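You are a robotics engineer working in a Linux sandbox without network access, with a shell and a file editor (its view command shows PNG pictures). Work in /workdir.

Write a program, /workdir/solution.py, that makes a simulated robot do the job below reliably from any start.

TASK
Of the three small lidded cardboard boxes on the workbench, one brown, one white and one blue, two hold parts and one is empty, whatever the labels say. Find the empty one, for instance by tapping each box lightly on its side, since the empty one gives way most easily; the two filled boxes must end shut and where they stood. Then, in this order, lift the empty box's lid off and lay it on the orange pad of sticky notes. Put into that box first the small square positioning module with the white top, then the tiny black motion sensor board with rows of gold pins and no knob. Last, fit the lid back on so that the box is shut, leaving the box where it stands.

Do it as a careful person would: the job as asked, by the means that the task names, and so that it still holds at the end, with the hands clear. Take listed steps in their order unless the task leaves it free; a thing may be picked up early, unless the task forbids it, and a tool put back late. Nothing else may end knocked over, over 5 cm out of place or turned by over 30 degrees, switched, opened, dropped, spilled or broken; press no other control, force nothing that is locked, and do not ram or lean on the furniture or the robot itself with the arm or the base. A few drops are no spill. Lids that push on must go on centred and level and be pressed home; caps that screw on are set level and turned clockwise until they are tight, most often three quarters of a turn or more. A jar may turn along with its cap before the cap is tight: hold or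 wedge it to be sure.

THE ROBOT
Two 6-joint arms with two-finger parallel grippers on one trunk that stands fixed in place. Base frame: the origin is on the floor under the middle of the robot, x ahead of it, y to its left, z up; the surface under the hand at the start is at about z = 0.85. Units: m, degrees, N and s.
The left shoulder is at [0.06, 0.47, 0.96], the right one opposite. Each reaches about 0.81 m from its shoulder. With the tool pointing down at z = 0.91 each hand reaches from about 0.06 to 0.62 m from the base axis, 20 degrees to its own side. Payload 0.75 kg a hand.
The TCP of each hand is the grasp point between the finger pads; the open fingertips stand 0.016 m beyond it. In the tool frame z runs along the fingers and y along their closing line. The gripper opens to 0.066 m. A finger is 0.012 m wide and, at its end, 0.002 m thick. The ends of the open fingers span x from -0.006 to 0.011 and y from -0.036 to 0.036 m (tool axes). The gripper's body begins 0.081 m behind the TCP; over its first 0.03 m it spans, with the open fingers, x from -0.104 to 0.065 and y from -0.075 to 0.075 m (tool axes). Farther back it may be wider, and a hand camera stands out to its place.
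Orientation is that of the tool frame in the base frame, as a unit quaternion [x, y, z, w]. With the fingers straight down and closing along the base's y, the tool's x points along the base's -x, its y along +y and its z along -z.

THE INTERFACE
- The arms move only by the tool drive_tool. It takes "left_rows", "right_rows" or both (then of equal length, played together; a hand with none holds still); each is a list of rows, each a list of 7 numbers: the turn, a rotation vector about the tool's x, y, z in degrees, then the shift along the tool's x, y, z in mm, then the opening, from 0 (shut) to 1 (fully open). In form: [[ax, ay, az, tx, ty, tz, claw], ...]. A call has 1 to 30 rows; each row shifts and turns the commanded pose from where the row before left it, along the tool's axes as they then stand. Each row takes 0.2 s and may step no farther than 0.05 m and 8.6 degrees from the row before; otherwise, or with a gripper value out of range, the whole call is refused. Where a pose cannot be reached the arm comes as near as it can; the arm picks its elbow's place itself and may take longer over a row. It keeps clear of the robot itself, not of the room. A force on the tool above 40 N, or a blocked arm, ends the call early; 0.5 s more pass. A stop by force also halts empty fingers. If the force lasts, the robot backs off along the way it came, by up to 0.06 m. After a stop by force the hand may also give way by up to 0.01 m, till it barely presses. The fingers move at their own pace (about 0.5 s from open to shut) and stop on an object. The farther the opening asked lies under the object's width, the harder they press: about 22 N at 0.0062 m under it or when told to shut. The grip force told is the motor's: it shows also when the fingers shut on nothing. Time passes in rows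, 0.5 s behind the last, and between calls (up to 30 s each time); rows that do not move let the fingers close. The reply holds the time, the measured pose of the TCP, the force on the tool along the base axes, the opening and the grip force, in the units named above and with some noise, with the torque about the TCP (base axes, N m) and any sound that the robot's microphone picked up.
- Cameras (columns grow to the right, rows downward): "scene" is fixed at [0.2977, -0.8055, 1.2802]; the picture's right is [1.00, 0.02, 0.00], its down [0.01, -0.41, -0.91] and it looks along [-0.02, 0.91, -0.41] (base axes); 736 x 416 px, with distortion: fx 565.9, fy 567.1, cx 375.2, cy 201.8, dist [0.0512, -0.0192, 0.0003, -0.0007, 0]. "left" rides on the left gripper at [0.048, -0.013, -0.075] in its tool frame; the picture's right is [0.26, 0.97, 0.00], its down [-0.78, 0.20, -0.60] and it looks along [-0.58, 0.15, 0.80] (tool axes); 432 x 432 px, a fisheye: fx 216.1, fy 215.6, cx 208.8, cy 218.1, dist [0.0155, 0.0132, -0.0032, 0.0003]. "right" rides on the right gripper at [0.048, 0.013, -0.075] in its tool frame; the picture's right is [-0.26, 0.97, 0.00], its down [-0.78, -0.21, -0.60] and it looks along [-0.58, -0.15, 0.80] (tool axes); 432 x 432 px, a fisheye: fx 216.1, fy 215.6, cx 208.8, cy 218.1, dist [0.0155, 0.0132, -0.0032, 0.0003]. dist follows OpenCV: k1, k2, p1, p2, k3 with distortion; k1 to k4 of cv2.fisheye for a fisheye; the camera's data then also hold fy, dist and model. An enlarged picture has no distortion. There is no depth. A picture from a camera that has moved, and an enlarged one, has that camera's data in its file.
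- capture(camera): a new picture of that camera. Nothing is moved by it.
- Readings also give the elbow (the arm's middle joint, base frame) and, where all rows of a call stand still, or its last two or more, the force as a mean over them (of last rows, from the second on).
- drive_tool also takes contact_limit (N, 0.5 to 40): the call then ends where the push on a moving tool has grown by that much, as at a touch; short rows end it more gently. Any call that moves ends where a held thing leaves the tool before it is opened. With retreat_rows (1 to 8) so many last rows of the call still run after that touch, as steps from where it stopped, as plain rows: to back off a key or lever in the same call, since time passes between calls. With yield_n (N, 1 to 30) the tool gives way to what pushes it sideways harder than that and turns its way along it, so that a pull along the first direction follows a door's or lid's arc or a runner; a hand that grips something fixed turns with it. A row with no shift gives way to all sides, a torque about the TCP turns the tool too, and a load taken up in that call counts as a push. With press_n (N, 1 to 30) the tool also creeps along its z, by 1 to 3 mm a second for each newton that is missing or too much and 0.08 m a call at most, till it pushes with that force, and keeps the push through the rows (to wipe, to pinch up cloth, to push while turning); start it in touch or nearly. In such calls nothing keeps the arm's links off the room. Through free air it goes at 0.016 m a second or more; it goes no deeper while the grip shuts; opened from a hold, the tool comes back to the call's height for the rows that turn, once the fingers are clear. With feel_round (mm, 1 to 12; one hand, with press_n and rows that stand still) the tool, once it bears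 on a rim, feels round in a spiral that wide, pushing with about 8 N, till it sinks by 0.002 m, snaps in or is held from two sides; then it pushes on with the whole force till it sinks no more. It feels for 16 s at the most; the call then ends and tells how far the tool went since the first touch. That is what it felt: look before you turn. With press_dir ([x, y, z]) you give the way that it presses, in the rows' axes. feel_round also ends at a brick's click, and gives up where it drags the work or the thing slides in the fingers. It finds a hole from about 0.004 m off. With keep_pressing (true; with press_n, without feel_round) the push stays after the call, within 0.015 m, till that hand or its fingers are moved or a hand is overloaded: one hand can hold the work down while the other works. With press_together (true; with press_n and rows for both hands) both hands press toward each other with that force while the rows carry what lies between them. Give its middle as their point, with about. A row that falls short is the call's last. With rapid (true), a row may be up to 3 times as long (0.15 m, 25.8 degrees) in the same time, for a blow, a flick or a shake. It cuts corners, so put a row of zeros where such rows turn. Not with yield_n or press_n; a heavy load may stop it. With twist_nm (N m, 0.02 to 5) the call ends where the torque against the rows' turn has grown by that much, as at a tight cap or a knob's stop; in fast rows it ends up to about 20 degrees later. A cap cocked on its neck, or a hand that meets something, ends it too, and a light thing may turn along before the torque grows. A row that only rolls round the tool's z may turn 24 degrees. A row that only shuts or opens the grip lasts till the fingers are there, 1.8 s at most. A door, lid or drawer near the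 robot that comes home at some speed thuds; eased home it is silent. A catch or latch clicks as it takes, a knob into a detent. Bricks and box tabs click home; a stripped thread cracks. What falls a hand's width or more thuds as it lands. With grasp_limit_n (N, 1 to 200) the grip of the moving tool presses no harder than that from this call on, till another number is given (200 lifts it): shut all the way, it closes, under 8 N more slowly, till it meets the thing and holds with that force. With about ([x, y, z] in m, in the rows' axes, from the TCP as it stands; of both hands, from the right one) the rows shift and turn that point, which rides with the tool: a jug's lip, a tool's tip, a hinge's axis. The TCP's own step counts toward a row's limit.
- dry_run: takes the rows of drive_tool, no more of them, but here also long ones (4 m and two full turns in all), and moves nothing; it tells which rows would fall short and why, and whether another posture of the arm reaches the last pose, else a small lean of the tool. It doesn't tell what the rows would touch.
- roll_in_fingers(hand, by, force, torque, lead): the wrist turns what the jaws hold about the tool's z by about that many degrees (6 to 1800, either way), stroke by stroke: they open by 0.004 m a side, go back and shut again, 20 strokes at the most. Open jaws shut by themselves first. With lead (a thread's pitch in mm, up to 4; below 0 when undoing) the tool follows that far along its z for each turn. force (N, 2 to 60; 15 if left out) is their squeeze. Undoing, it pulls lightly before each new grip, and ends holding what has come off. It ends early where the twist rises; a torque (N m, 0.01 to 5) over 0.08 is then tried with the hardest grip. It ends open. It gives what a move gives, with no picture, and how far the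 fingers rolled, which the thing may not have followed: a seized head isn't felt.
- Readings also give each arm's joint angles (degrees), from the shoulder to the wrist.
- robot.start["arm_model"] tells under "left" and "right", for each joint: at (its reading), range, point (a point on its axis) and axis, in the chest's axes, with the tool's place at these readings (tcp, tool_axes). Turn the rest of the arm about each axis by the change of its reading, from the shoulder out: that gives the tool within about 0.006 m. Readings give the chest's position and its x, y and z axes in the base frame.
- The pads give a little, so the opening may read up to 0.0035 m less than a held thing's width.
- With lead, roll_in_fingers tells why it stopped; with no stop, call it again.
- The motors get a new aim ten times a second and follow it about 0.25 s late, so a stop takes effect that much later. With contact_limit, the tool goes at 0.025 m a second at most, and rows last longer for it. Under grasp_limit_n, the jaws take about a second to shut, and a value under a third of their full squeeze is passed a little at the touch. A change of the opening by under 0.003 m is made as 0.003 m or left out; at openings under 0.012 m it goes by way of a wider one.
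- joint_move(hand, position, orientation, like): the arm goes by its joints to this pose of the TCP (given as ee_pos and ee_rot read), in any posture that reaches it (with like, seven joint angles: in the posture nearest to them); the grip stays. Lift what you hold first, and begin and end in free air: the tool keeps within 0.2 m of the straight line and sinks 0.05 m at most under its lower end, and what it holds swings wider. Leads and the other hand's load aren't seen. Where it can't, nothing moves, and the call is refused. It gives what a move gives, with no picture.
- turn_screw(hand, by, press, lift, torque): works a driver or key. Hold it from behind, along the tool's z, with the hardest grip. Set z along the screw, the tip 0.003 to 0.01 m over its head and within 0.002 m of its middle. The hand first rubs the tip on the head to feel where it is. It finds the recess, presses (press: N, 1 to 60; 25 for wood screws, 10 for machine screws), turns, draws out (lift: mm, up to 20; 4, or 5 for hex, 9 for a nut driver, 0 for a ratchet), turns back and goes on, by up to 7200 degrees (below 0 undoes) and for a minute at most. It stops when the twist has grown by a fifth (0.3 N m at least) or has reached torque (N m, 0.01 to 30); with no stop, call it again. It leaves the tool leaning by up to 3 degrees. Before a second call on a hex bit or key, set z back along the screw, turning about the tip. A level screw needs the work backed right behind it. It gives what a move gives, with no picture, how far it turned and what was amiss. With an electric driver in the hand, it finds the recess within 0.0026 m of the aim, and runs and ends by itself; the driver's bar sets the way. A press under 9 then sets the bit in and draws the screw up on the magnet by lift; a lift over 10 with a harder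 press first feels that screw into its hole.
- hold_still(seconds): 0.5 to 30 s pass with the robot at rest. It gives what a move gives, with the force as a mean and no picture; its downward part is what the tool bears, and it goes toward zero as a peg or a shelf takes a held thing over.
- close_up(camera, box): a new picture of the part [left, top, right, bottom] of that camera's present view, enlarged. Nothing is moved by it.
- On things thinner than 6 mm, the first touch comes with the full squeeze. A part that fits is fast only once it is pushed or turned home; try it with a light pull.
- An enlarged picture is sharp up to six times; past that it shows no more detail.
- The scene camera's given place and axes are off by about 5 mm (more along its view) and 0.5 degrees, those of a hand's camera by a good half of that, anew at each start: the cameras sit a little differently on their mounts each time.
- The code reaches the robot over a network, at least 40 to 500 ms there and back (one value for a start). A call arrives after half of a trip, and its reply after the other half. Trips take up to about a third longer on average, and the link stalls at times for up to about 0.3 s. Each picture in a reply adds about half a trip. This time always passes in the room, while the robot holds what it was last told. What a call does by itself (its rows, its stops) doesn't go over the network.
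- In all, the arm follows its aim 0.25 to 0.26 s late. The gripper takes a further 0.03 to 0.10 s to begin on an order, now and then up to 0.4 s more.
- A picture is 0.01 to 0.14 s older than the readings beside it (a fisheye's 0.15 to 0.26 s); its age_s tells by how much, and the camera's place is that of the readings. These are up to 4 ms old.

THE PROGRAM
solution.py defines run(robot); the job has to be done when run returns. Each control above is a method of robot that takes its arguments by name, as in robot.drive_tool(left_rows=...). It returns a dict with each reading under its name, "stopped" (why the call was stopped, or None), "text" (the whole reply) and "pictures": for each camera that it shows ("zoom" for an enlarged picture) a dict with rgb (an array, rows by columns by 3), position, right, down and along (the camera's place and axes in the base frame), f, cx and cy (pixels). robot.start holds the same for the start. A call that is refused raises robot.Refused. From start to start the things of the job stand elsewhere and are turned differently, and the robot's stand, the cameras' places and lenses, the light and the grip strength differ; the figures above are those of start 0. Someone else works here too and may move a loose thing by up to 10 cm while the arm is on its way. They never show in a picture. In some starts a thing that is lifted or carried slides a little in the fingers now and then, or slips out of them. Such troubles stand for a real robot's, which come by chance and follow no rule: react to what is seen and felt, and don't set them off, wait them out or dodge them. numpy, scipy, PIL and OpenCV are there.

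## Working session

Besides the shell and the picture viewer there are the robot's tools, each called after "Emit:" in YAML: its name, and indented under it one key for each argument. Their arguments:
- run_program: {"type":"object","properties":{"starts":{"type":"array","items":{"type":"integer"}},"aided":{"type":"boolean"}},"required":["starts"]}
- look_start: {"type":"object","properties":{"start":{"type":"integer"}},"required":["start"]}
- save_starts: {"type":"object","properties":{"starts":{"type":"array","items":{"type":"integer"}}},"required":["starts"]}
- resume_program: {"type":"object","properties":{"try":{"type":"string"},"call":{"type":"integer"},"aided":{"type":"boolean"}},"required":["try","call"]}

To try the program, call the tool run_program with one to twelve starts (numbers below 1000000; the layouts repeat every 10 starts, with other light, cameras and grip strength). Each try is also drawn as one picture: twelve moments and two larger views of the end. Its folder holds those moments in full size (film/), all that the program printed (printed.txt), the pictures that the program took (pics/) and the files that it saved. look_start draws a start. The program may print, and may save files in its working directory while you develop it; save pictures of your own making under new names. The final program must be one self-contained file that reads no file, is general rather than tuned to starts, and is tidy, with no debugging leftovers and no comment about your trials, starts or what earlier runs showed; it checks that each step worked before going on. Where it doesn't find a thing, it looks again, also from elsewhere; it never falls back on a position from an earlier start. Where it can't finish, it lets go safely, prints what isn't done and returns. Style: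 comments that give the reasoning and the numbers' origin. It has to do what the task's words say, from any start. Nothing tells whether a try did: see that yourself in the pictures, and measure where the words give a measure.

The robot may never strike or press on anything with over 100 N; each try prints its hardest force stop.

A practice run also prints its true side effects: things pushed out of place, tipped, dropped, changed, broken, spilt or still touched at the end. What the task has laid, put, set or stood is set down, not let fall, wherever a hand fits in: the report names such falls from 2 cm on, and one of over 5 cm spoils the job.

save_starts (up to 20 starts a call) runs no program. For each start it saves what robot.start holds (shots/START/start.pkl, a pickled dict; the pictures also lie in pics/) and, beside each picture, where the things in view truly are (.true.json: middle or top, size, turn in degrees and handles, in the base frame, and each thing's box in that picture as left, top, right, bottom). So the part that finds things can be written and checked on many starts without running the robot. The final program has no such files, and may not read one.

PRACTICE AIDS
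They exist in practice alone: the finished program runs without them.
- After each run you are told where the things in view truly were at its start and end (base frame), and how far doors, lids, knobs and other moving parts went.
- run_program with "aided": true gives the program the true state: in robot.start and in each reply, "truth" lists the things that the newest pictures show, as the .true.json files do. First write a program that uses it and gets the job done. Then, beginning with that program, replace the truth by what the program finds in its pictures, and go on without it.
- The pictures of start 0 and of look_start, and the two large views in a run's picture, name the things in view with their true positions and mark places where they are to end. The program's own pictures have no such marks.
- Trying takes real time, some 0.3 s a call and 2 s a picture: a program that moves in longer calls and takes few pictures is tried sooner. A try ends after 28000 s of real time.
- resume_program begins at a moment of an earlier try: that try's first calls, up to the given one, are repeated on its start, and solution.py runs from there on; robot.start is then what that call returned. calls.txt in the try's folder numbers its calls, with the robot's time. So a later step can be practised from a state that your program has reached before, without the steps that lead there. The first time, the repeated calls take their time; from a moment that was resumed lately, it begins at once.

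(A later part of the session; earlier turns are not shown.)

```bash
cd /workdir/dev; cat p5_job.py
```

```text
# ---------------------------------------------------------------- the job

TRIES = 12          # for each step
ROOM = 1.5 * MM     # the least that the fingers keep from other things
FAR = 100           # the cost, in degrees of lean, of a place out of reach, which takes a stop on the way

# Rows of places from which the left hand searches, as x, ys and heading; the right hand's are their mirror
# image. Between its fingertips and the picture's edge, a hand has the whole of a thing as large as the pad in
# view over a strip only 10 cm wide. So the first three rows lie 8 cm apart, and cover the bench from its front
# edge on. The last two look from the side, at what a box hides.
STATIONS = [(x, (0.08, 0.25, 0.42), 180) for x in (0.37, 0.29, 0.45)]
STATIONS += [(0.4, (0.02, 0.17, 0.34, 0.51), 90), (0.5, (0.1, 0.27, 0.44), 90)]
AHEAD = (0.35, 0.0)     # where a search begins if nothing better is known


class Job:
    def __init__(self, robot):
        self.arms = [Arm(robot, side) for side in ("left", "right")]
        self.boxes = [Box(colour) for colour in ("white", "blue", "brown")]
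        self.pad = Pad("pad of sticky notes", BENCH + PAD[2])
        self.parts = [Module("positioning module"), Sensor("motion sensor board")]
        self.loose = [box.lid for box in self.boxes] + [self.pad] + self.parts
        self.arm = self.arms[1]                 # the one at work; it is parked before the other moves
        self.held, self.grip = None, None       # what it holds, and that thing's pose in the hand
        self.origin = None                      # where that thing was taken from
        self.misses = 0                         # searches that did not find everything

    # -- getting about

    def travel(self, target):
        """Goes over everything on the bench to the target. An empty hand goes higher and faster."""
        here = self.arm.pose
        height = CARRY + (0 if self.held else min(0.03, apart(here.p, target.p) / 3))
        way = [pose.level_with(height) for pose in (here, target) if pose.p[2] < height]
        self.arm.move(*way, target, step=20 * MM if self.held else 35 * MM)

    def park(self):
        self.travel(self.arm.corrected(self.arm.home))
        self.arm.command(self.arm.home)

    def use(self, arm):
        if arm is not self.arm:
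            self.park()
            self.arm = arm
            arm.command(arm.home)

    # -- finding

    def stations(self, near, rows=STATIONS):
        """Places to search from, row by row, and in each row the nearest first. After a miss they lie
        3 cm off, each time in a new direction, so that no search repeats another."""
        shift = turn(UP * self.misses * 137 * DEG)[0] * (0.03 if self.misses else 0)
        for x, ys, heading in rows:
            poses = [(arm, hand(shift + [x, y * arm.sign, 1.04], heading * arm.sign * DEG))
                     for arm in self.arms for y in ys]
            for arm, pose in sorted(poses, key=lambda entry: apart(entry[1].p, near)):
                yield arm, arm.leaning(pose)

    def close_view(self, thing, points, margin):
        """An enlarged picture of where a thing is thought to be. A box hides a part behind it."""
        view = self.arm.close_view(points, margin)
        for box in (box for box in self.boxes if box.pose and thing in self.parts):
            crossing = box.pose.inverse()(onto_height(view.pose.p, points.mean(0), box.pose.p[2]))
            if (abs(crossing) > LID / 2)[:2].any():
                view.hide(box.pose(corners(BOX)))
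        return view

    def note(self, thing, pose):
        """Takes note of where a thing was seen, if it was. One that lies level keeps the arm's frame true."""
        if pose:
            thing.place(self.arm.set_level(pose, thing.rest) if thing.rest else pose)
            thing.seen_from = self.arm, self.arm.pose, (self.arm.level, self.arm.roll, self.arm.rise)
        log("  note", thing.name, pose, self.arm.side, "level", turn_vector(self.arm.level)[:2] / DEG, "rise", self.arm.rise / MM)
        return pose is not None

    def scan(self, things):
        """Looks for the things from where the hand is, and yields those that it finds."""
        wide, close = self.arm.wide_view(), {}
        keep("wide", wide)
        for thing in things:
            radius = (30 if thing.upset and thing in self.parts else 15) * MM
            for point in thing.guesses(wide):
                if tuple(point) not in close:
                    around = point + corners(0.85 * np.hypot(*thing.size[:2]))
                    close[tuple(point)] = self.close_view(thing, around, radius)
                    keep("scan " + thing.name, close[tuple(point)], point=point)
                view = close[tuple(point)]
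                pose = thing.see(view, Pose(point), radius)
                # The arm's frame may have been corrected since the picture was taken.
                if self.note(thing, pose and self.arm.pose @ self.arm.camera @ view.pose.inverse() @ pose):
                    yield thing
                    break

    def search(self, things):
        """Searches for those of the things whose place is not known. Returns those that it missed."""
        known = [thing.pose.p for thing in things if thing.lost and thing.pose]
        for arm, pose in self.stations(known[0] if known else AHEAD):
            lost = [thing for thing in things if thing.lost]
            if lost and arm.ready:
                self.use(arm)
                self.travel(pose)
                list(self.scan(lost))
        missed = [thing for thing in things if thing.lost]
        self.misses += bool(missed)
        return missed

    def find(self, *things):
        missed = self.search(things)
        if missed:
            raise Trouble("not found: " + ", ".join(thing.name for thing in missed))

    def sight(self, thing, slack):
        """Measures a thing from where the hand is. Returns the view if it is within the slack of where
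        it was expected; if not, what was planned no longer holds."""
        expected = thing.pose
        view = self.close_view(thing, expected(block(thing.size)), slack)
        keep("look " + thing.name, view, expected=expected)
        if not self.note(thing, thing.see(view, expected, slack)):
            thing.lost = True
            list(self.scan([thing]))
        elif apart(thing.pose.p, expected.p) < slack and abs((expected.inverse() @ thing.pose).yaw) < 20 * DEG:
            view.pose = self.arm.pose @ self.arm.camera
            return view
        return None

    def look(self, thing, slack):
        view = self.sight(thing, slack)
        if not view:
            raise Trouble(f"the {thing.name} is not where it was expected")
        return view

    def look_again(self, thing, pose, slack):
        """Moves on with the hand turned alike, and measures anew the thing that was just measured.
        If that lies level, the two sights give the hand's roll."""
        before = thing.pose, self.arm.pose
        self.arm.move(pose)
        self.look(thing, slack)
        log("  again", thing.name, before[0].inverse() @ thing.pose)
        if thing.rest:
            thing.place(self.arm.set_roll(thing.pose, *before))
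            log("roll", self.arm.side, self.arm.roll / DEG)

    def prepare(self):
        """Calibrates each arm: its camera on its fingers, and its frame on a lid or the pad."""
        for arm in (arm for arm in self.arms if not arm.ready):
            self.use(arm)
            calibrated = arm.calibrate_camera()
            log("calibrated", arm.side, calibrated, (arm.camera.p + PINCH - arm.mount.p) / MM)
            stations = self.stations(AHEAD, STATIONS[:2])
            for pose in (pose for owner, pose in stations if owner is arm and not arm.ready):
                self.travel(pose)
                calibrated = calibrated or arm.calibrate_camera()
                mark = calibrated and next(self.scan([thing for thing in self.loose if thing.rest]), None)
                if mark:
                    self.align(mark)

    def align(self, mark):
        """Looks at a level thing from either side of it, with the hand turned alike."""
        arm = self.arm
        middle = arm.leaning(hand(mark.pose.p + 0.07 * UP, arm.sign * np.pi / 2) @ Pose([-0.025, 0, 0]), 30 * MM)
        self.travel(middle @ Pose([0, -0.03, 0]))
        self.look(mark, 30 * MM)
        self.look_again(mark, middle @ Pose([0, 0.03, 0]), 20 * MM)
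        arm.ready = True

    # -- planning

    def clearance(self, thing, points):
        """How far the points stay from the other things; below 0 within them. Height counts fivefold,
        since the fingertips pass only 1.5 mm over what a lid lies on."""
        others = [other for other in self.loose + self.boxes if other is not thing and other.pose and not other.lost]
        return min(np.c_[abs(local[:, :2]) - other.size[:2] / 2, 5 * local[:, 2]].max(1).min()
                   for other in others for local in [other.pose.inverse()(points)])

    def is_free(self, thing, place):
        """Whether there is room for the thing and the fingers at a place. The bench is known to be there
        between the things that were seen on it, and is taken to go on for 10 cm to either side."""
        seen = np.array([other.pose.p[:2] for other in self.loose + self.boxes if other.pose])
        return (all(seen.min(0) - [0, 0.1] <= place.p[:2]) and all(place.p[:2] <= seen.max(0) + [0.01, 0.1])
                and self.clearance(thing, footprint(place, thing.size)) > 8 * MM
                and self.clearance(thing, footprint(place, np.array([0.03, thing.width + 0.04, 0]))) > 8 * MM)

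    def vantage(self, thing, target, arm, pose, spare=0.0):
        """Where the hand looks at a target from before it takes a pose there, or None if that or the pose
        is out of reach. What it holds may slip out, so it keeps behind the foremost thing on the bench."""
        front = min(other.pose.p[0] for other in self.loose + self.boxes if other.pose) - 10 * MM
        for place in thing.lookouts(arm, pose, target):
            if place.p[0] > front and arm.reaches(pose, spare=spare) and arm.reaches(place, spare=spare - 10 * MM):
                return place
        return None

    def spot(self, thing, target, arm, grip, start, spare=0.0):
        """The best pose for a hand that comes from the start to put a thing on or into a target, after its cost."""
        options = [(cost + 0.05 * np.linalg.norm(start.to(pose)[3:]) / DEG, pose)
                   for cost, pose in thing.spots(arm, grip, target) if self.vantage(thing, target, arm, pose, spare)]
        return min(options, key=lambda option: option[0], default=(FAR, None))

    def plan(self, thing, targets):
        """The arm and the grasp, in the thing's axes, that take it to the targets with the least lean
        and with room for the fingers. A hand leans only about its closing line, so both fingers stay as deep."""
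        options, slope = [], abs(thing.pose.R[2, 1])
        arms = [arm for arm in self.arms if arm.ready]
        for arm, heading, lean in product(arms, thing.headings, np.arange(-25, 36, 2.5) * DEG):
            # A leaning fingertip's corner, and the lower finger at a sloping thing, dip toward the bench.
            grasp = hand(thing.pinch + UP * (4 * MM * abs(np.sin(lean)) + 0.6 * thing.gap * slope), heading, lean)
            pose = thing.pose @ grasp
            if arm.reaches(pose.raised(LOOK), spare=10 * MM) and self.vantage(thing, thing, arm, pose, 10 * MM):
                room = self.clearance(thing, pose(fingers(thing.width + 2 * thing.gap)))
                cost = pose.tilt / DEG + 5 * max(0, 8 - room / MM) + FAR * (room < ROOM)
                cost += sum(self.spot(thing, target, arm, grasp.inverse(), pose, 10 * MM)[0] for target in targets)
                options.append((cost + 2 * (arm is not self.arm) + 20 * apart(pose.p, arm.shoulder), arm, grasp, room))
        if not options:
            thing.lost = True
            raise Trouble(f"the {thing.name} is out of reach")
        cost, arm, grasp, room = min(options, key=lambda option: option[0])
        log("plan", thing.name, cost, arm.side, thing.pose @ grasp, room / MM)
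        # Sloping sideways by over 16 degrees, it has the lower finger meet the bench.
        if (room < ROOM or slope > np.sin(16 * DEG)) and self.push_clear(thing):
            raise Trouble(f"the fingers had no room at the {thing.name}, so it was pushed clear")
        if room < -3 * MM:
            thing.lost = True
            raise Trouble(f"there is no way to get at the {thing.name}")
        return arm, grasp

    def pushes(self, thing):
        """The ways to push a thing to a free place: their cost, the arm, and its first and last pose."""
        body = thing.pose(block(thing.size))
        here = flat(thing.pose.p, thing.pose.yaw, max(BENCH, body[:, 2].min() - 2 * MM) + 3 * MM)
        tight = min(self.clearance(thing, footprint(here, thing.size)), 2 * MM) - 4 * MM
        for heading in here.yaw + np.arange(24) * 15 * DEG:
            way, across = turn(UP * heading).T[:2]
            for length in np.arange(10, 131, 10) * MM:
                place = Pose(here.p + way * length, here.R)
                free = self.is_free(thing, place)
                if free or self.clearance(thing, footprint(place, thing.size)) < tight:
                    break
            behind = ((body - here.p) @ way).min() - 3 * MM
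            for arm, aside, spin in product(self.arms, np.array([0, -0.3, 0.3]) * thing.width, (-np.pi / 2, np.pi / 2)):
                if free and arm.ready:
                    points = here.p + way * (behind + np.linspace(-8 * MM, length, 6)[:, None]) + across * aside
                    poses = [arm.leaning(hand(point, heading + spin), 10 * MM) for point in points]
                    room = min(self.clearance(thing, pose(fingers(0))) for pose in poses)
                    if arm.reaches(*poses) and room > -1.5 * MM:      # the fingers' slanting sides may graze a rim
                        cost = length / MM + 3 * abs(aside) / MM + poses[0].tilt / DEG + 10 * max(0, 5 - room / MM)
                        yield cost + 15 * abs(np.sin(2 * (heading - here.yaw))), arm, poses[0], poses[-1]

    # -- handling

    def take(self, thing, *targets):
        """Picks a thing up so that it can be brought to any of the targets."""
        self.find(thing, *targets)
        arm, grasp = self.plan(thing, targets)
        self.use(arm)
        self.travel(self.vantage(thing, thing, arm, thing.pose @ grasp))
        arm.grip(thing.width + 2 * thing.gap)
        self.look(thing, 20 * MM)
        self.look_again(thing, (thing.pose @ grasp).raised(LOOK), 8 * MM)
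        arm.settle((thing.pose @ grasp).raised(HOVER), 2 * MM)
        thing.rest = None
        arm.settle(thing.pose @ grasp, early=3 * MM * (thing in self.parts))     # the fingertips may meet the bench
        arm.grip(0, thing.squeeze)
        log("gripped", thing.name, arm.width / MM, arm.pose.inverse() @ thing.pose)
        if abs(arm.width - thing.width) > thing.play:
            arm.grip(thing.width + 2 * thing.gap)
            raise Trouble(f"the fingers did not get hold of the {thing.name}")
        self.held, self.grip, self.origin = thing, arm.pose.inverse() @ thing.pose, thing.pose
        self.grip.p[1] = 0      # the fingers centre it
        arm.move(arm.pose.raised(10 * MM), step=4 * MM, touching=True)
        arm.move(arm.pose.level_with(max(CARRY, arm.pose.p[2])))
        self.regard()

    def push_clear(self, thing):
        """Pushes a thing away from what it lies against or leans on, with the tips of the shut fingers.
        Returns whether there was a way to."""
        _, arm, first, last = min(self.pushes(thing), key=lambda push: push[0], default=(None,) * 4)
        if arm is None:
            return False
        log("push", thing.name, arm.side, first, last)
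        self.use(arm)
        before = thing.pose
        self.travel(first.level_with(CARRY + 15 * MM))
        self.sight(thing, 20 * MM)
        arm.grip(0, thing.squeeze)
        first, last = (Pose(pose.p + (thing.pose.p - before.p) * [1, 1, 0], pose.R) for pose in (first, last))
        arm.settle(first.raised(20 * MM), 2 * MM)
        arm.settle(first, 1.5 * MM)
        thing.pose, thing.rest, thing.lost = Pose(thing.pose.p + last.p - first.p, thing.pose.R), None, True
        arm.move(last, step=5 * MM, touching=True)
        arm.move(Pose(last.p + 5 * MM * unit(first.p - last.p), last.R), touching=True)
        return True

    def regard(self):
        """Measures how the held thing sits in the fingers, where it may slide."""
        thing, arm = self.held, self.arm
        expected, arm.load = arm.pose @ self.grip, None
        view = arm.close_view(expected(block(thing.size)), 8 * MM)
        keep("held " + thing.name, view, expected=expected)
        pose = thing.see(view, expected, 8 * MM, held=True)
        log("regard", thing.name, pose and expected.inverse() @ pose.spun_toward(expected, thing.period))
        if thing in self.parts:     # the fingers hide so much of it that only its direction is sure
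            point = pose.p if pose else expected.p
            height = expected.p[2] + np.clip(point[2] - expected.p[2], -3 * MM, MM)
            pose = Pose(onto_height(view.pose.p, point, height), expected.R)
        if not pose:
            raise Trouble(f"the {thing.name} does not sit right in the fingers")
        self.grip = arm.pose.inverse() @ pose.spun_toward(expected)
        arm.load = self.grip(block(thing.size))

    def aim(self, target):
        """The hand's pose that puts the held thing on or into the target."""
        pose = self.spot(self.held, target, self.arm, self.grip, self.arm.pose)[1]
        if pose is None:
            self.put_aside(target.pose.p)
            raise Trouble(f"the {target.name} is too far to get to in one go")
        return pose

    def bring(self, target):
        """Carries the held thing up to the target, and measures both there. Returns the view of the target."""
        for _ in range(3):
            self.travel(self.vantage(self.held, target, self.arm, self.aim(target)))
            self.regard()
            view = self.sight(target, 20 * MM)
            if view:
                return view
            if target.lost:
                break
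        raise Trouble(f"the {target.name} is not where it was expected")

    def release(self, gap):
        """Opens the fingers by the gap and draws them up."""
        thing, arm = self.held, self.arm
        thing.pose, self.held, arm.load = arm.pose @ self.grip, None, None
        arm.grip(arm.width + gap)
        arm.move(arm.pose.raised(LOOK), step=8 * MM, touching=True)
        arm.grip(FULL_OPENING)

    def set_down(self, pose):
        self.travel(pose.raised(8 * MM))
        self.arm.settle(pose.raised(8 * MM), 2 * MM)
        self.arm.move(pose.raised(-MM), step=3 * MM, touching=True)
        self.release(10 * MM)

    def put_aside(self, near):
        """Sets the held thing down on the free piece of bench that is nearest to a point."""
        thing, arm = self.held, self.arm
        shifts = [(x, y, 0) for x in np.arange(-0.2, 0.2, 0.01) for y in np.arange(-0.4, 0.4, 0.01)]
        for shift in sorted(shifts, key=np.linalg.norm):
            place = flat(near + shift, (arm.pose @ self.grip).yaw, BENCH + thing.size[2])
            if self.is_free(thing, place) and arm.reaches((place @ self.grip.inverse()).raised(LOOK), spare=10 * MM):
                return self.set_down(place @ self.grip.inverse())
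        raise Trouble(f"there is no room to set the {thing.name} down")

    def recover(self):
        """After a trouble: puts back what is still held, gives up for lost what has slipped out, and parks."""
        thing, arm = self.held, self.arm
        arm.move(arm.pose.level_with(max(CARRY, arm.pose.p[2])), step=8 * MM, touching=True)
        arm.command(arm.aim)
        if thing:
            arm.grip(0, thing.squeeze)
            if arm.width > 4 * MM:
                self.set_down(self.origin @ self.grip.inverse())
            else:
                thing.pose, thing.lost, self.held, arm.load = arm.pose @ self.grip, True, None, None
        arm.grip(FULL_OPENING)
        self.park()

    def check_lid(self, lid, target):
        """Looks whether the lid that was just let go lies level on the target. One that rides on a
        box's rim has a corner 6.5 mm too high, and is 5 degrees off unless it rides on all of it."""
        self.look(lid, 12 * MM)
        seat = target.pose.raised(target.lid_rise)
        off = abs(lid.pose(corners(LID))[:, 2] - seat.p[2]).max()
        log("check", lid.name, seat.spun_toward(lid.pose, target.period).inverse() @ lid.pose, off / MM)
        if lid.pose.tilt > 2.8 * DEG or off > 4.5 * MM or apart(lid.pose.p, seat.p) > 12 * MM:
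            raise Trouble(f"the {lid.name} does not sit right on the {target.name}")
        lid.rest = SHUT_TOP if target is lid.box else target.rest + target.lid_rise
        self.note(lid, lid.pose)

    def fit_lid(self, box):
        """The lid has half a millimetre of play, less than the arm's aim. So it goes on like a shoe
        box's: tipped, one corner hooked over the box's corner, drawn against it and lowered level."""
        arm = self.arm
        # From 4 cm short of its place, the lid still leaves half of the box in view.
        self.look_again(box, (self.aim(box) @ Pose([-0.04, 0, 0])).level_with(arm.pose.p[2]), 10 * MM)
        self.regard()
        rim = box.pose.spun_toward(self.aim(box) @ self.grip)
        corner = np.r_[np.sign(rim.inverse()(arm.shoulder)[:2]), 0]     # the nearest: tipping then saves reach
        axis = unit(np.cross(UP, corner * BOX[[1, 0, 2]]))              # the diagonal across that corner

        # A failed try may have shifted the box. This one then slides it back, but by less than half
        # its width, so that a lid that has not caught still stays on top.
        box.stood = box.stood or rim
        box.pose = rim.moved(rim.to(box.stood.spun_toward(rim)) / max(1, box.shift() / (20 * MM)))

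        def at(beyond, depth, tilt, rim=rim):
            """The lid's low corner so many mm beyond the box's on both sides and under its rim."""
            pivot = Pose(corner * (BOX / 2 + beyond * MM) - UP * depth * MM, turn(axis * tilt * DEG))
            return rim @ pivot @ Pose(UP * LID[2] - corner * BOX / 2) @ self.grip.inverse()

        # Under 1 mm deep the corner does not hook; from 6 mm the lid rests on the rim and drags the box
        # along. It truly goes about a millimetre deeper than reckoned; further tries vary the depth.
        depth = (2.2, 1.2, 3.2)[box.fittings % 3]
        box.fittings += 1
        arm.move(at(6, -28, 13), step=15 * MM)      # high over the rim, as a long move may end 13 mm too low
        arm.move(at(6, -15, 13), step=10 * MM)
        arm.settle(at(6, -5, 13), 2 * MM)
        arm.settle(at(6, depth, 13))
        arm.settle(at(1, depth, 13))
        # From here on it is drawn without a step back, and too far, so that it stays in touch while it
        # is lowered. The light box slides along, and is taken back.
        arm.move(at(-3, depth, 13), touching=True)
        arm.move(*[at(-3 - 7 * k, depth + 2 * k ** 3, 13 * (1 - k)) for k in np.arange(1, 7) / 6], touching=True)
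        arm.move(at(1, 5.5, 0, box.pose), step=4 * MM, touching=True)
        arm.move(at(1, 9, 0, box.pose), step=4 * MM, touching=True)     # 2.5 mm past home, to press it on
        self.release(14 * MM)
        self.check_lid(box.lid, box)
        log("shift", box.shift() / MM)
        if box.shift() > 15 * MM:       # the two arms' measurements differ by up to a centimetre
            raise Trouble(f"the {box.name} is {box.shift() / MM:.0f} mm from where it stood")

    # -- the steps

    def survey(self):
        """Finds everything, so that the fingers can keep clear of it. What is still missing in the end
        is searched for by the step that needs it, if any does."""
        for arm in self.arms:
            arm.command(arm.home)
        for _ in range(3):
            self.prepare()
            if not self.search(self.loose):
                break

    def open_if_empty(self, box):
        """Lifts the lid and looks into the box. An empty box's lid goes on the pad, any other back on."""
        self.take(box.lid, *{None: (box, self.pad), True: (self.pad,), False: (box,)}[box.empty])
        if not box.empty:
            # Shadows on bare card make up to 5 % of detail, a few parts 25 % or more.
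            box.empty = bool(box.contents(self.bring(box))[0][0] < 0.14)
            print(f"The {box.name} is {'empty' if box.empty else 'filled'}.")
        if box.empty:
            self.bring(self.pad)
            self.set_down(self.aim(self.pad))
            self.check_lid(box.lid, self.pad)
        else:
            self.fit_lid(box)

    def has_come_in(self, box):
        """Looks whether there is more in the box than before."""
        self.find(box)
        options = []
        for arm, spin in product([arm for arm in self.arms if arm.ready], (0, np.pi)):
            pose = box.lookout(arm, hand(box.pose.p, box.pose.yaw + spin))
            options.append((pose.tilt + 0.3 * abs(arm.angles(pose)[2]) + 0.2 * (arm is not self.arm), arm, pose))
        _, arm, pose = min(options, key=lambda option: option[0])
        self.use(arm)
        self.travel(pose)
        filling, end = box.contents(self.look(box, 20 * MM))
        # Each part adds 10 % or more of detail; the sensor, if it fell upside down, as much of darkness.
        if all(filling < box.filling + [0.06, 0.09]):
            return False
        box.filling, box.taken_end = filling, end
        return True

    def put_in(self, part, box):
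        if part.lost and self.has_come_in(box):
            return
        self.take(part, box)
        self.bring(box)
        pose = self.aim(box)
        log("in box", box.pose.inverse() @ pose @ self.grip, box.pose.inverse() @ pose)
        self.travel(pose.level_with(CARRY))
        self.arm.settle(pose.level_with(box.pose.p[2] + 12 * MM), 1.5 * MM)
        # It may come to rest on the other part, if that lies amiss, but not on the rim.
        if abs(self.arm.move(pose, step=10 * MM, touching=True)[2]) > 8 * MM:
            raise Trouble(f"the {part.name} does not go into the {box.name}")
        self.release(RELEASE)
        part.lost = True
        if not self.has_come_in(box):
            raise Trouble(f"the {part.name} is not in the {box.name}")

    def shut(self, box):
        self.take(box.lid, box)
        self.bring(box)
        self.fit_lid(box)

    def keep_shut(self, box):
        """Looks whether a box is still shut, since a light touch at its edge levers a lid up, and shuts it if
        not. It is seen from the same pose and in the same frame as before, so the readings' errors drop out."""
        lid = box.lid
        if lid.rest != SHUT_TOP:
            return self.shut(box)
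        self.find(lid)
        arm, pose, frame = lid.seen_from
        self.use(arm)
        arm.level, arm.roll, arm.rise = frame
        self.travel(pose)
        lid.rest = None
        self.check_lid(lid, box)

    def attempt(self, step, *things):
        """Does a step. Each one begins by finding what it needs, so after a trouble it can begin anew."""
        for count in range(TRIES):
            try:
                log("STEP", step.__name__, *[thing.name for thing in things], self.arm.reply["clock"])
                if count:
                    self.recover()
                return step(*things)
            except Trouble as trouble:
                print(f"Trouble: {trouble}.")
                log("TROUBLE", trouble)
                for thing in things:
                    thing.upset = True
        raise Trouble(f"no success in {TRIES} tries")


def run(robot):
    job = Job(robot)
    to_do = ["find the empty box and lay its lid on the pad", "put the positioning module in",
             "put the motion sensor board in", "fit the lid back on", "see that the filled boxes are still shut"]
    try:
        job.attempt(job.survey)
        for box in job.boxes:
            job.attempt(job.open_if_empty, box)
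            if box.empty:
                break
        else:
            raise Trouble("none of the boxes looks empty")
        to_do.pop(0)
        for part in job.parts:
            job.attempt(job.put_in, part, box)
            to_do.pop(0)
        job.attempt(job.shut, box)
        to_do.pop(0)
        for other in job.boxes:
            if other is not box:
                job.attempt(job.keep_shut, other)
        print(f"Done: both parts are in the {box.name}, and all three boxes are shut.")
    except (Trouble, robot.Refused) as trouble:
        print(f"Giving up ({trouble}). Not done: {'; '.join(to_do)}.")
    try:
        job.recover()
    except (Trouble, robot.Refused) as trouble:
        print(f"The {job.arm.side} hand could not be cleared: {trouble}.")
```

```bash
cd /workdir/dev; cat p4_find.py
```

```text
# ---------------------------------------------------------------- the things

def colours(view, pose, outer, inner=(0, 0)):
    """The colours seen on a face, within one centred rectangle and outside another (in mm)."""
    plan = Plan(view, pose, np.array(outer) * MM / 2, 0.5 * MM)
    return plan.rgb[plan.shown & (abs(plan.local) >= np.array(inner) * MM / 2).any(-1)] + 1


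def detail(plan):
    """Where a plan at half a millimetre a pixel shows edges sharper than those of shadows."""
    tone = np.log(cv2.GaussianBlur(plan.rgb, (0, 0), 1) + 20)
    return plan.shown & (np.linalg.norm(np.gradient(tone, axis=(0, 1)), axis=0).max(2) > 0.1)


def under(view, height):
    """The middle of the patch of bench that a wide view is searched in."""
    return flat(view.pose.p + 0.05 * view.pose.R[:, 2], 0, height).p


class Thing:
    """Something of the job, and where it was last seen."""

    period = np.pi      # it looks the same when turned by this much
    headings = 0, np.pi     # of a hand that takes it
    enough = 0.82       # the share of its edges that has to be found; a chance fit finds three sides at most

    def __init__(self, name, rest=None):
        self.name = name
        self.rest = rest        # the height of its top, while it is known to lie level there
        self.pose, self.lost = None, True
        self.seen_from = None   # the arm that last saw it, with its pose and its frame's corrections
        self.upset = False      # whether something went wrong with it, so that it may lie any way up

    def place(self, pose):
        self.pose, self.lost = pose.spun_toward(self.pose or pose, self.period), False

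    def guesses(self, view):
        """Points in a wide view that are worth a closer look. Clutter scores up to 0.8, the thing more."""
        heights = [self.rest] if self.rest else BENCH + self.size[2] + np.array([0, 8, 16]) * MM
        found = [entry for height in heights
                 for entry in find_rectangles(view, under(view, height), 0.2, self.size, 2 * MM, count=4)]
        log("  guesses", self.name, [round(score, 2) for score, _ in found])
        return [pose.p for score, pose in sorted(found, key=lambda entry: -entry[0]) if score > 0.65]

    def stances(self, expected):
        """How much higher than expected it may lie, and at what slope. A search forgives about 4 mm."""
        return [(lift * MM, (0, 0, 0)) for lift in (0, -4, 4)]

    def starts(self, view, expected, radius):
        """Poses to fit from. Edges lie as little as a card's thickness apart and may be taken for
        each other, so what the search finds is also tried that far to each side."""
        yield expected
        for lift, slope in self.stances(expected):
            point = onto_height(view.pose.p, expected.p, expected.p[2] + lift)
            found = find_rectangles(view, point, radius, self.face, self.face[1] / 50, slope)[0][1]
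            yield from (found @ Pose(CARD * way) for way in np.r_[[0 * UP], OUTWARD])

    def see(self, view, expected, radius, held=False):
        """Its pose, if a close view shows it within the radius of where it is expected. In the fingers
        a poorer fit will do, since nothing else can be there."""
        best, best_merit = None, 0
        for start in self.starts(view, expected, radius):
            pose, quality = self.fit(view, start)
            log("    fit", self.name, pose, quality)
            # The readings are up to 6 degrees and a centimetre off; a thing at rest cannot seem farther off.
            likely = not self.rest or (pose.tilt < 8 * DEG and abs(pose.p[2] - self.rest) < 16 * MM)
            # Where a side is hidden, an outline of the wrong scale fits as well, at another height.
            merit = quality - 0.01 * min(10, abs(pose.p[2] - expected.p[2]) / MM)
            if quality > self.enough - 0.15 * held and merit > best_merit and likely and self.confirm(view, pose):
                best, best_merit = pose, merit
                if quality > 0.96:
                    break
        return best

    def confirm(self, view, pose):
        return True


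class Pad(Thing):
    size, face, period, lid_rise, enough = PAD, PAD, np.pi / 2, LID[2], 0.88

    def fit(self, view, start):
        return fit_outline([view], block_outline(PAD), start)

    def confirm(self, view, pose):
        """Whether the face is plain and not bluish. No more can be asked of its orange: with its sheen, a
        cold camera leaves red hardly over blue."""
        red, _, blue = np.median(colours(view, pose, (70, 70)), 0)
        return red > 0.9 * blue and detail(Plan(view, pose, 35 * MM, 0.5 * MM)).mean() < 0.01


class Box(Thing):
    """An open box, known by its rim."""

    size, face, lid_rise = BOX, BOX - 2 * CARD, CARD
    enough = 0.72       # seen at a slant by a soft lens, the two edges of one side's rim merge

    def __init__(self, colour):
        super().__init__(colour + " box", BENCH + BOX[2])
        self.lid = Lid(colour, self)
        self.empty = None       # not known until it has been opened
        self.stood, self.fittings = None, 0     # where it was before its lid was first tried on, and how often that was
        self.filling, self.taken_end = np.array([0.0, 1.0]), 0      # as last told by contents()

    def fit(self, view, start):
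        # It stands level; that is leant on, since a rim with a hidden end hardly tells its tilt.
        return fit_outline([view], block_outline(BOX, self.face), start, (10 * MM, 1.5 * DEG, 6 * DEG), 2 * MM)

    def shift(self):
        """How far the farthest of its corners is from where it stood."""
        return max(map(apart, self.pose(corners(BOX)), self.stood.spun_toward(self.pose)(corners(BOX))))

    def lookout(self, arm, pose):
        """Where a hand that is turned like this pose has the box midway between its fingers and the
        picture's edge."""
        pose = Pose(self.pose.p, pose.R).level_with(CARRY + 5 * MM)
        for _ in range(3):      # the lean changes what is in view, and that the place and so the lean
            leaning = arm.leaning(pose)
            eye = (leaning @ arm.camera).p
            # The picture ends 20 degrees ahead of the tool's z; a held part juts 12 mm out of the fingers.
            limits = eye + leaning.R @ [np.tan(20 * DEG), 0, 1], leaning(np.array([12, 0, 2]) * MM)
            pose.p += self.pose.p - np.mean([onto_height(eye, point, self.pose.p[2]) for point in limits], 0)
        return arm.leaning(pose)

    def contents(self, view):
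        """The shares of the floor that show sharp detail, which bare card does not have, and that are
        very dark; and the end of the box (1 or -1) where most of the detail is."""
        plan = Plan(view, self.pose.raised(CARD - BOX[2]), BOX[:2] / 2 - 2 * CARD, 0.5 * MM)
        eye = self.pose.inverse()(view.pose.p)
        at_rim = eye[:2] + (plan.local - eye[:2]) * eye[2] / (eye[2] + BOX[2] - CARD)
        seen = plan.shown & (abs(at_rim) < BOX[:2] / 2 - 2.5 * CARD).all(-1)
        if seen.mean() < 0.5:
            raise Trouble(f"too little of the {self.name}'s floor shows")
        sharp, grey = seen & detail(plan), plan.rgb.mean(2)
        dark = seen & (grey < 0.4 * np.percentile(grey[seen], 70))
        log("  contents", self.name, seen.mean(), f"{sharp.sum() / seen.sum():.3f} {dark.sum() / seen.sum():.3f}", plan.local[sharp, 0].sum())
        return np.array([sharp.sum(), dark.sum()]) / seen.sum(), np.sign(plan.local[sharp, 0].sum())


class Lid(Thing):
    size, face, width, squeeze, gap = LID, LID, LID[1], 6, 9 * MM       # 6 N holds it and does not dent card
    pinch, play = -6.5 * MM * UP, MM     # a box's wall that is caught with it adds 1.5 mm to the grip
    enough = 0.7        # one side of the white lid may not stand out from its box

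    # Limits on the log of the card's red over blue. That is taken against the label, so the light's
    # colour drops out: blue card gives about -0.9, brown 0.6.
    TINTS = {"blue": (-np.inf, -0.3), "white": (-0.3, 0.25), "brown": (0.25, np.inf)}

    def __init__(self, colour, box):
        super().__init__(colour + " lid", SHUT_TOP)
        self.colour, self.box = colour, box

    def place(self, pose):
        super().place(pose)
        if self.rest == SHUT_TOP:
            self.box.place(self.pose.raised(-CARD))

    def stances(self, expected):
        """A lid that slipped may lie on anything, or lean on a box by its end or by its side. Once it
        is found, it most likely keeps its slope."""
        if self.rest or not self.lost:
            level, slope = super().stances(expected), turn_vector(flat(expected.p, expected.yaw).R.T @ expected.R)
            return [(lift, slope) for lift, _ in level if expected.tilt > 4 * DEG] + level
        slopes = np.array([[0, 18, 0], [14, 0, 0], [28, 0, 0]]) * DEG
        return ([(lift * MM, (0, 0, 0)) for lift in (0, -8, 8, -15, 15)] +
                [(lift * MM, slope) for lift in (0, 8) for slope in slopes])

    def fit(self, view, start):
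        if self.colour != "white":
            return fit_outline([view], block_outline(LID, LABEL), start)
        return max((fit_outline([view], block_outline(LID, merged=merged), start) for merged in (False, True)),
                   key=lambda fit: fit[1])

    def confirm(self, view, pose):
        """Whether it has a plain white label with a line of print, and card of this lid's colour all round.
        An outline that takes the label's edges for the lid's is too small, and seems to lie in the bench."""
        areas = ((24, 5),), ((50, 26), (99, 13)), ((69, 43), (58, 34))
        ink, paper, card = (colours(view, pose, *area) for area in areas)
        if min(len(ink), len(paper), len(card)) < 100 or pose(block(LID))[:, 2].min() < BENCH - 10 * MM:
            return False
        white = np.median(paper, 0)
        red, _, blue = np.log(card / white).T
        low, high = self.TINTS[self.colour]
        plain = np.percentile(paper.min(1), 20) > max(110, 0.75 * white.min())      # a label is some 200 levels bright
        printed = np.percentile(ink.mean(1), 5) < 0.8 * white.mean()
        return plain and printed and ((low < red - blue) & (red - blue < high)).mean() > 0.8

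    def lookouts(self, arm, pose, target):
        """Where the hand can look at a lid's place from: so far to one side that a held lid does not
        hide it. The camera is off centre, so that is farther on the one side."""
        return [(pose @ Pose(np.array([-42, side * arm.sign, 0]) * MM)).level_with(max(pose.p[2] + 30 * MM, CARRY))
                for side in (60, -68)]

    def spots(self, arm, grip, target):
        """The hand's poses that put it on a box or the pad, each with its cost."""
        for spin in np.arange(0, 2 * np.pi, target.period):
            yield 0, target.pose.raised(target.lid_rise).spun(spin) @ grip.inverse()


class Part(Thing):
    squeeze, gap, play = 10, 7 * MM, 7 * MM

    def guesses(self, view):
        """Points where something about 2 cm wide differs from its ground: first of all by being
        greyer than the wood; with less weight by being brighter or darker, as on a mat or a lid."""
        pitch = 1.5 * MM
        plan = Plan(view, flat(under(view, BENCH + 6 * MM), 0), 0.2, pitch)
        tone = np.log(plan.rgb + 20)
        orange, bright = tone[..., 0] - tone[..., 2], tone.mean(2)
        disc = cv2.getStructuringElement(cv2.MORPH_ELLIPSE, (23, 23))     # 35 mm: just too wide for a part
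        odd = sum(weight * np.minimum(cv2.morphologyEx(image, kind, disc), 0.35) for weight, image, kind in (
            (1, orange, cv2.MORPH_BLACKHAT), (0.3, bright, cv2.MORPH_TOPHAT), (0.3, bright, cv2.MORPH_BLACKHAT)))
        # Along every line through a blob it stands out; along an edge or a strip it does not.
        odd, reach = cv2.GaussianBlur(odd * plan.shown, (0, 0), 4 * MM / pitch), 20 * MM / pitch
        shifts = np.round([[reach * np.cos(a), reach * np.sin(a)] for a in np.arange(8) * np.pi / 8]).astype(int)
        score = odd - np.max([(np.roll(odd, s, (0, 1)) + np.roll(odd, -s, (0, 1))) / 2 for s in shifts], 0)
        score *= np.linalg.norm(plan.local, axis=2) < 0.2
        blobs = [plan.points[index] for value, index in peaks(score, 25 * MM / pitch, 5) if value > 0.04]
        if not self.upset:
            return blobs
        # One that fell rolls up to 10 cm, and hardly stands out on the mat: all that ground is gone over.
        grid = sorted(product(*[np.arange(-2, 3) * 0.04] * 2, [0]), key=np.linalg.norm)[:-4]    # without its corners
        tiles = flat(self.pose.p, 0, plan.points[0, 0, 2])(grid)
        return ([point for point in blobs if apart(point, self.pose.p) < 0.15] +
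                [point for point in tiles if apart(point, view.pose.p) < 0.2 and view.shows(view.project(point))] +
                [point for point in blobs if apart(point, self.pose.p) >= 0.15])

    def lookouts(self, arm, pose, target):
        return [pose.level_with(CARRY + 5 * MM) if target is self else target.lookout(arm, pose)]

    def spots(self, arm, grip, box):
        """The hand's poses that hold it just over the floor at a free end of the box, as near to
        that end as the fingers allow. Tilt, nearness to the middle and a tight fit add to the cost."""
        inside, wall = box.pose.inverse(), BOX / 2 - CARD
        for spin in np.arange(4) * np.pi / 2:
            upright = box.pose.raised(self.size[2] + CARD - BOX[2]).spun(spin) @ grip.inverse()
            pose = arm.leaning(upright, 25 * MM)
            body = inside((pose @ grip)(block(self.size + [8 * MM, 8 * MM, 0])))      # with a berth for errors
            lift = CARD - BOX[2] + self.drop - body[:, 2].min()
            ends, backs = np.concatenate([inside(pose(finger(self.width + RELEASE, side, 0.05))).reshape(2, 4, 3)
                                          for side in (-1, 1)], 1) + UP * lift
            all_in = np.r_[body, ends, ends - (backs - ends) * ends[:, 2:] / (backs - ends)[:, 2:]]     # up to the rim
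            low, high = all_in.min(0), all_in.max(0)
            room = wall[1] - (high[1] - low[1]) / 2
            for end in {-1, 1} - {box.taken_end}:
                along = end * (wall[0] - 1.5 * MM) - (high if end > 0 else low)[0]
                shift = np.array([along, -(low[1] + high[1]) / 2, lift])
                outward = end * (body[:, 0].mean() + along)
                cost = np.linalg.norm(upright.to(pose)[3:]) / DEG - outward / MM + 10 * max(0, 2.5 - room / MM)
                if room > 0:
                    yield cost, Pose(pose.p + box.pose.R @ shift, pose.R)


class Module(Part):
    """A white square with a dark rim, on a slightly larger board."""

    size, face, width, period, drop = MODULE, MODULE_TOP, MODULE[1], np.pi / 2, 1.5 * MM
    pinch, headings = -5.2 * MM * UP, np.arange(4) * np.pi / 2

    def fit(self, view, start):
        """If it has fallen on its face, it shows the oblong shield on its back."""
        faces = [MODULE_TOP] + self.upset * [MODULE_SHIELD, MODULE_SHIELD[[1, 0, 2]]]
        return max((self.fit_face(view, start, face) for face in faces), key=lambda fit: fit[1])

    def fit_face(self, view, start, face):
        """Only edges from white to dark count, not the others a millimetre away. Tilt counts against
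        the fit, since with it either face passes for the other, at a false height."""
        pose, quality = fit_outline([view], block_outline(face), start, (20 * MM, 3 * DEG, 3 * DEG), 1.2 * MM)
        edges = np.array([sides(face + wider * MM) for wider in (-0.8, 1)])
        uv = view.project(pose(np.linspace(edges[:, :, 0], edges[:, :, 1], 12)[1:-1]).swapaxes(0, 1))
        (inside, outside), shown = view.sample(uv).mean(-1), view.shows(uv).all(0)
        right = (inside > 0.7 * np.median(inside)) & (outside < 0.85 * inside) & shown
        quality = min(quality, 0.08 + right.sum() / max(shown.sum(), 10))
        return flat(pose.p, pose.yaw), quality - 0.01 * max(0, pose.tilt / DEG - 5)

    def confirm(self, view, pose):
        top, rim = colours(view, pose, (13, 13), (9, 9)), colours(view, pose, (19, 19), (18.2, 18.2))
        if min(len(top), len(rim)) >= 20: log("    module rim", np.median(rim) / np.percentile(top.mean(1), 5))
        return min(len(top), len(rim)) >= 20 and np.median(rim) < 0.65 * np.percentile(top.mean(1), 5)


class SensorBack(Thing):
    """The bare back of the sensor's board, with the pins standing up from a black strip near its +x end."""

    face, enough = SENSOR_BOARD, 0.62       # on the mat, a side may not stand out
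    STRIP = Pose([7.5 * MM, 0, 0])

    def shade(self, view, pose):
        """How bright the strip's place is against the board; the pins hide up to half of it."""
        strip, board = colours(view, pose @ self.STRIP, (2, 9)), colours(view, pose, (9, 12))
        return np.percentile(strip.mean(1), 35) / np.median(board) if min(len(strip), len(board)) >= 20 else 1.0

    def fit(self, view, start):
        pose, quality = fit_outline([view], block_outline(self.face), start, (20 * MM, 3 * DEG, 3 * DEG), 1.2 * MM)
        ways = [flat(pose.p, pose.yaw + spin) for spin in (0, np.pi)]
        return min(ways, key=lambda way: self.shade(view, way)), quality

    def confirm(self, view, pose):
        """Whether it has the strip, and beyond the pins' reach is plain and grey. Warm light makes it up to
        25 levels redder than blue. Where it gleams it is up to 175 levels bright; white things are over 220."""
        bare = Plan(view, pose @ Pose([-4 * MM, 0, 0]), 5.5 * MM, 0.5 * MM)
        red, green, blue = np.median(bare.rgb, (0, 1))
        log("    back", self.shade(view, pose), detail(bare).mean(), red - blue, green - (red + blue) / 2, np.median(bare.rgb))
        return (self.shade(view, pose) < 0.6 and detail(bare).mean() < 0.02 and green < 195
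                and -25 < red - blue < 38 and abs(green - (red + blue) / 2) < 10)


class Sensor(Part):
    """A black board with a row of pins on its back, known by the pattern of gold on its face."""

    size, period, drop, enough = SENSOR, 2 * np.pi, 3 * MM, 0.75
    play = 12 * MM      # held by its pins, it reads 10 mm narrower than its board
    SLOPES = np.array([[0, -33, 0], [67, 0, 0], [-67, 0, 0]]) * DEG     # propped on its pins; on either long edge

    # Width, pinch and headings for each way it may lie. On edge it is taken by the board's ends, with
    # the camera before its face; face down by the 8 mm row of pins, since the board is too flat on the bench.
    GRASPS = {"face up": (SENSOR[1], np.array([0.5, 0, -8.5]) * MM, (0, np.pi)),
              "on edge": (SENSOR_BOARD[0], np.array([0.5, 0, -8.5]) * MM, (0,)),
              "face down": (SENSOR[1], SensorBack.STRIP.p - 6.5 * MM * UP, (0, np.pi))}

    # The middles and sizes of the gold pads in mm: five along either side, and four patches.
    PADS = [(side * x, -side * 7.7, 2.1, 2.5) for side in (-1, 1) for x in (8.4, 5.9, 3.35, 0.8, -7.4)]
    PADS += [(7.8, -3.3, 3.3, 2.8), (9.5, 3.55, 1.7, 2.7), (-4.4, 3.05, 2.8, 1.7), (2.4, -2.9, 3.0, 1.2)]

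    def __init__(self, name):
        super().__init__(name)
        x, y = np.meshgrid(np.arange(-100, 101) / 10, np.arange(-80, 81) / 10)
        pads = sum((abs(x - a) < length / 2) & (abs(y - b) < width / 2) for a, b, length, width in self.PADS)
        self.pattern = cv2.GaussianBlur(pads.astype(np.float32), (0, 0), 5)[::5, ::5]
        self.points = np.dstack([x, y, 0 * x])[::5, ::5].reshape(-1, 3) * MM
        self.lie = "face up"
        self.width, self.pinch, self.headings = self.GRASPS[self.lie]

    def see(self, view, expected, radius, held=False):
        """Also notes the way it lies, which in the fingers cannot change."""
        for lie, pose in self.lies(view, expected, radius, held):
            if lie == self.lie or not held:
                self.lie = lie
                self.width, self.pinch, self.headings = self.GRASPS[lie]
                return pose
        return None

    def lies(self, view, expected, radius, held):
        """The ways in which its board can be seen to lie, each with the pose of the block round it."""
        board = super().see(view, expected.raised(-6 * MM), radius, held)
        if board and abs(board.R[2, 1]) < 0.5:
            yield "face up", flat(board.p, board.yaw) @ Pose(np.array([2.4, 0, 6]) * MM)
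        elif board:
            yield "on edge", flat(board.p, np.arctan2(*board.R[1::-1, 2])) @ Pose(np.array([-2, 0, 5]) * MM)
        level = max(expected.p[2] - 10 * MM, BENCH + 3 * MM)
        board = self.upset and SensorBack(self.name).see(view, expected.level_with(level), radius)
        if board:
            yield "face down", board.raised(10 * MM)

    def starts(self, view, expected, radius):
        """Correlates the pattern with the picture's green less blue, which only gold has much of."""
        found, sight = [], unit(expected.p - view.pose.p)
        for slope, yaw in product(self.SLOPES[:3 if self.upset else 1], np.arange(0, 360, 8) * DEG):
            axes = turn(UP * yaw) @ turn(slope)
            if -sight @ axes[:, 2] > 0.25:      # its face shows
                cast = axes - np.outer(sight / sight[2], axes[2])       # along the line of sight onto a level plane
                half = radius / np.linalg.norm(cast[:, :2], axis=0) + np.array([13, 11]) * MM
                plan = Plan(view, Pose(expected.p, cast), half, 0.5 * MM)
                gold = cv2.GaussianBlur(plan.rgb[..., 1] - plan.rgb[..., 2], (0, 0), 1)
                _, score, _, (column, row) = cv2.minMaxLoc(cv2.matchTemplate(gold, self.pattern, cv2.TM_CCOEFF_NORMED))
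                middle = plan.points[row + len(self.pattern) // 2, column + len(self.pattern.T) // 2]
                found.append((score, Pose(middle, axes)))
        return [pose for _, pose in sorted(found, key=lambda entry: -entry[0])[:6 if self.upset else 3]]

    def fit(self, view, start):
        gold = cv2.GaussianBlur(view.rgb[..., 1] - view.rgb[..., 2], (0, 0), 0.4 * MM / view.pixel_size(start.p))
        wanted = unit(self.pattern.ravel() - self.pattern.mean())

        def misfit(twist):
            u, v = view.project(start.moved(twist)(self.points)).T
            seen = map_coordinates(gold, [v, u], output=float, order=1, mode="nearest")
            return np.r_[unit(seen - seen.mean() + 1e-6) - wanted, 0.3 * twist[3:5]]

        result = least_squares(misfit, np.zeros(6), x_scale=np.repeat([MM, 3 * DEG], 3), max_nfev=30)
        return start.moved(result.x), 1 - result.cost      # the correlation, as both are unit vectors
```

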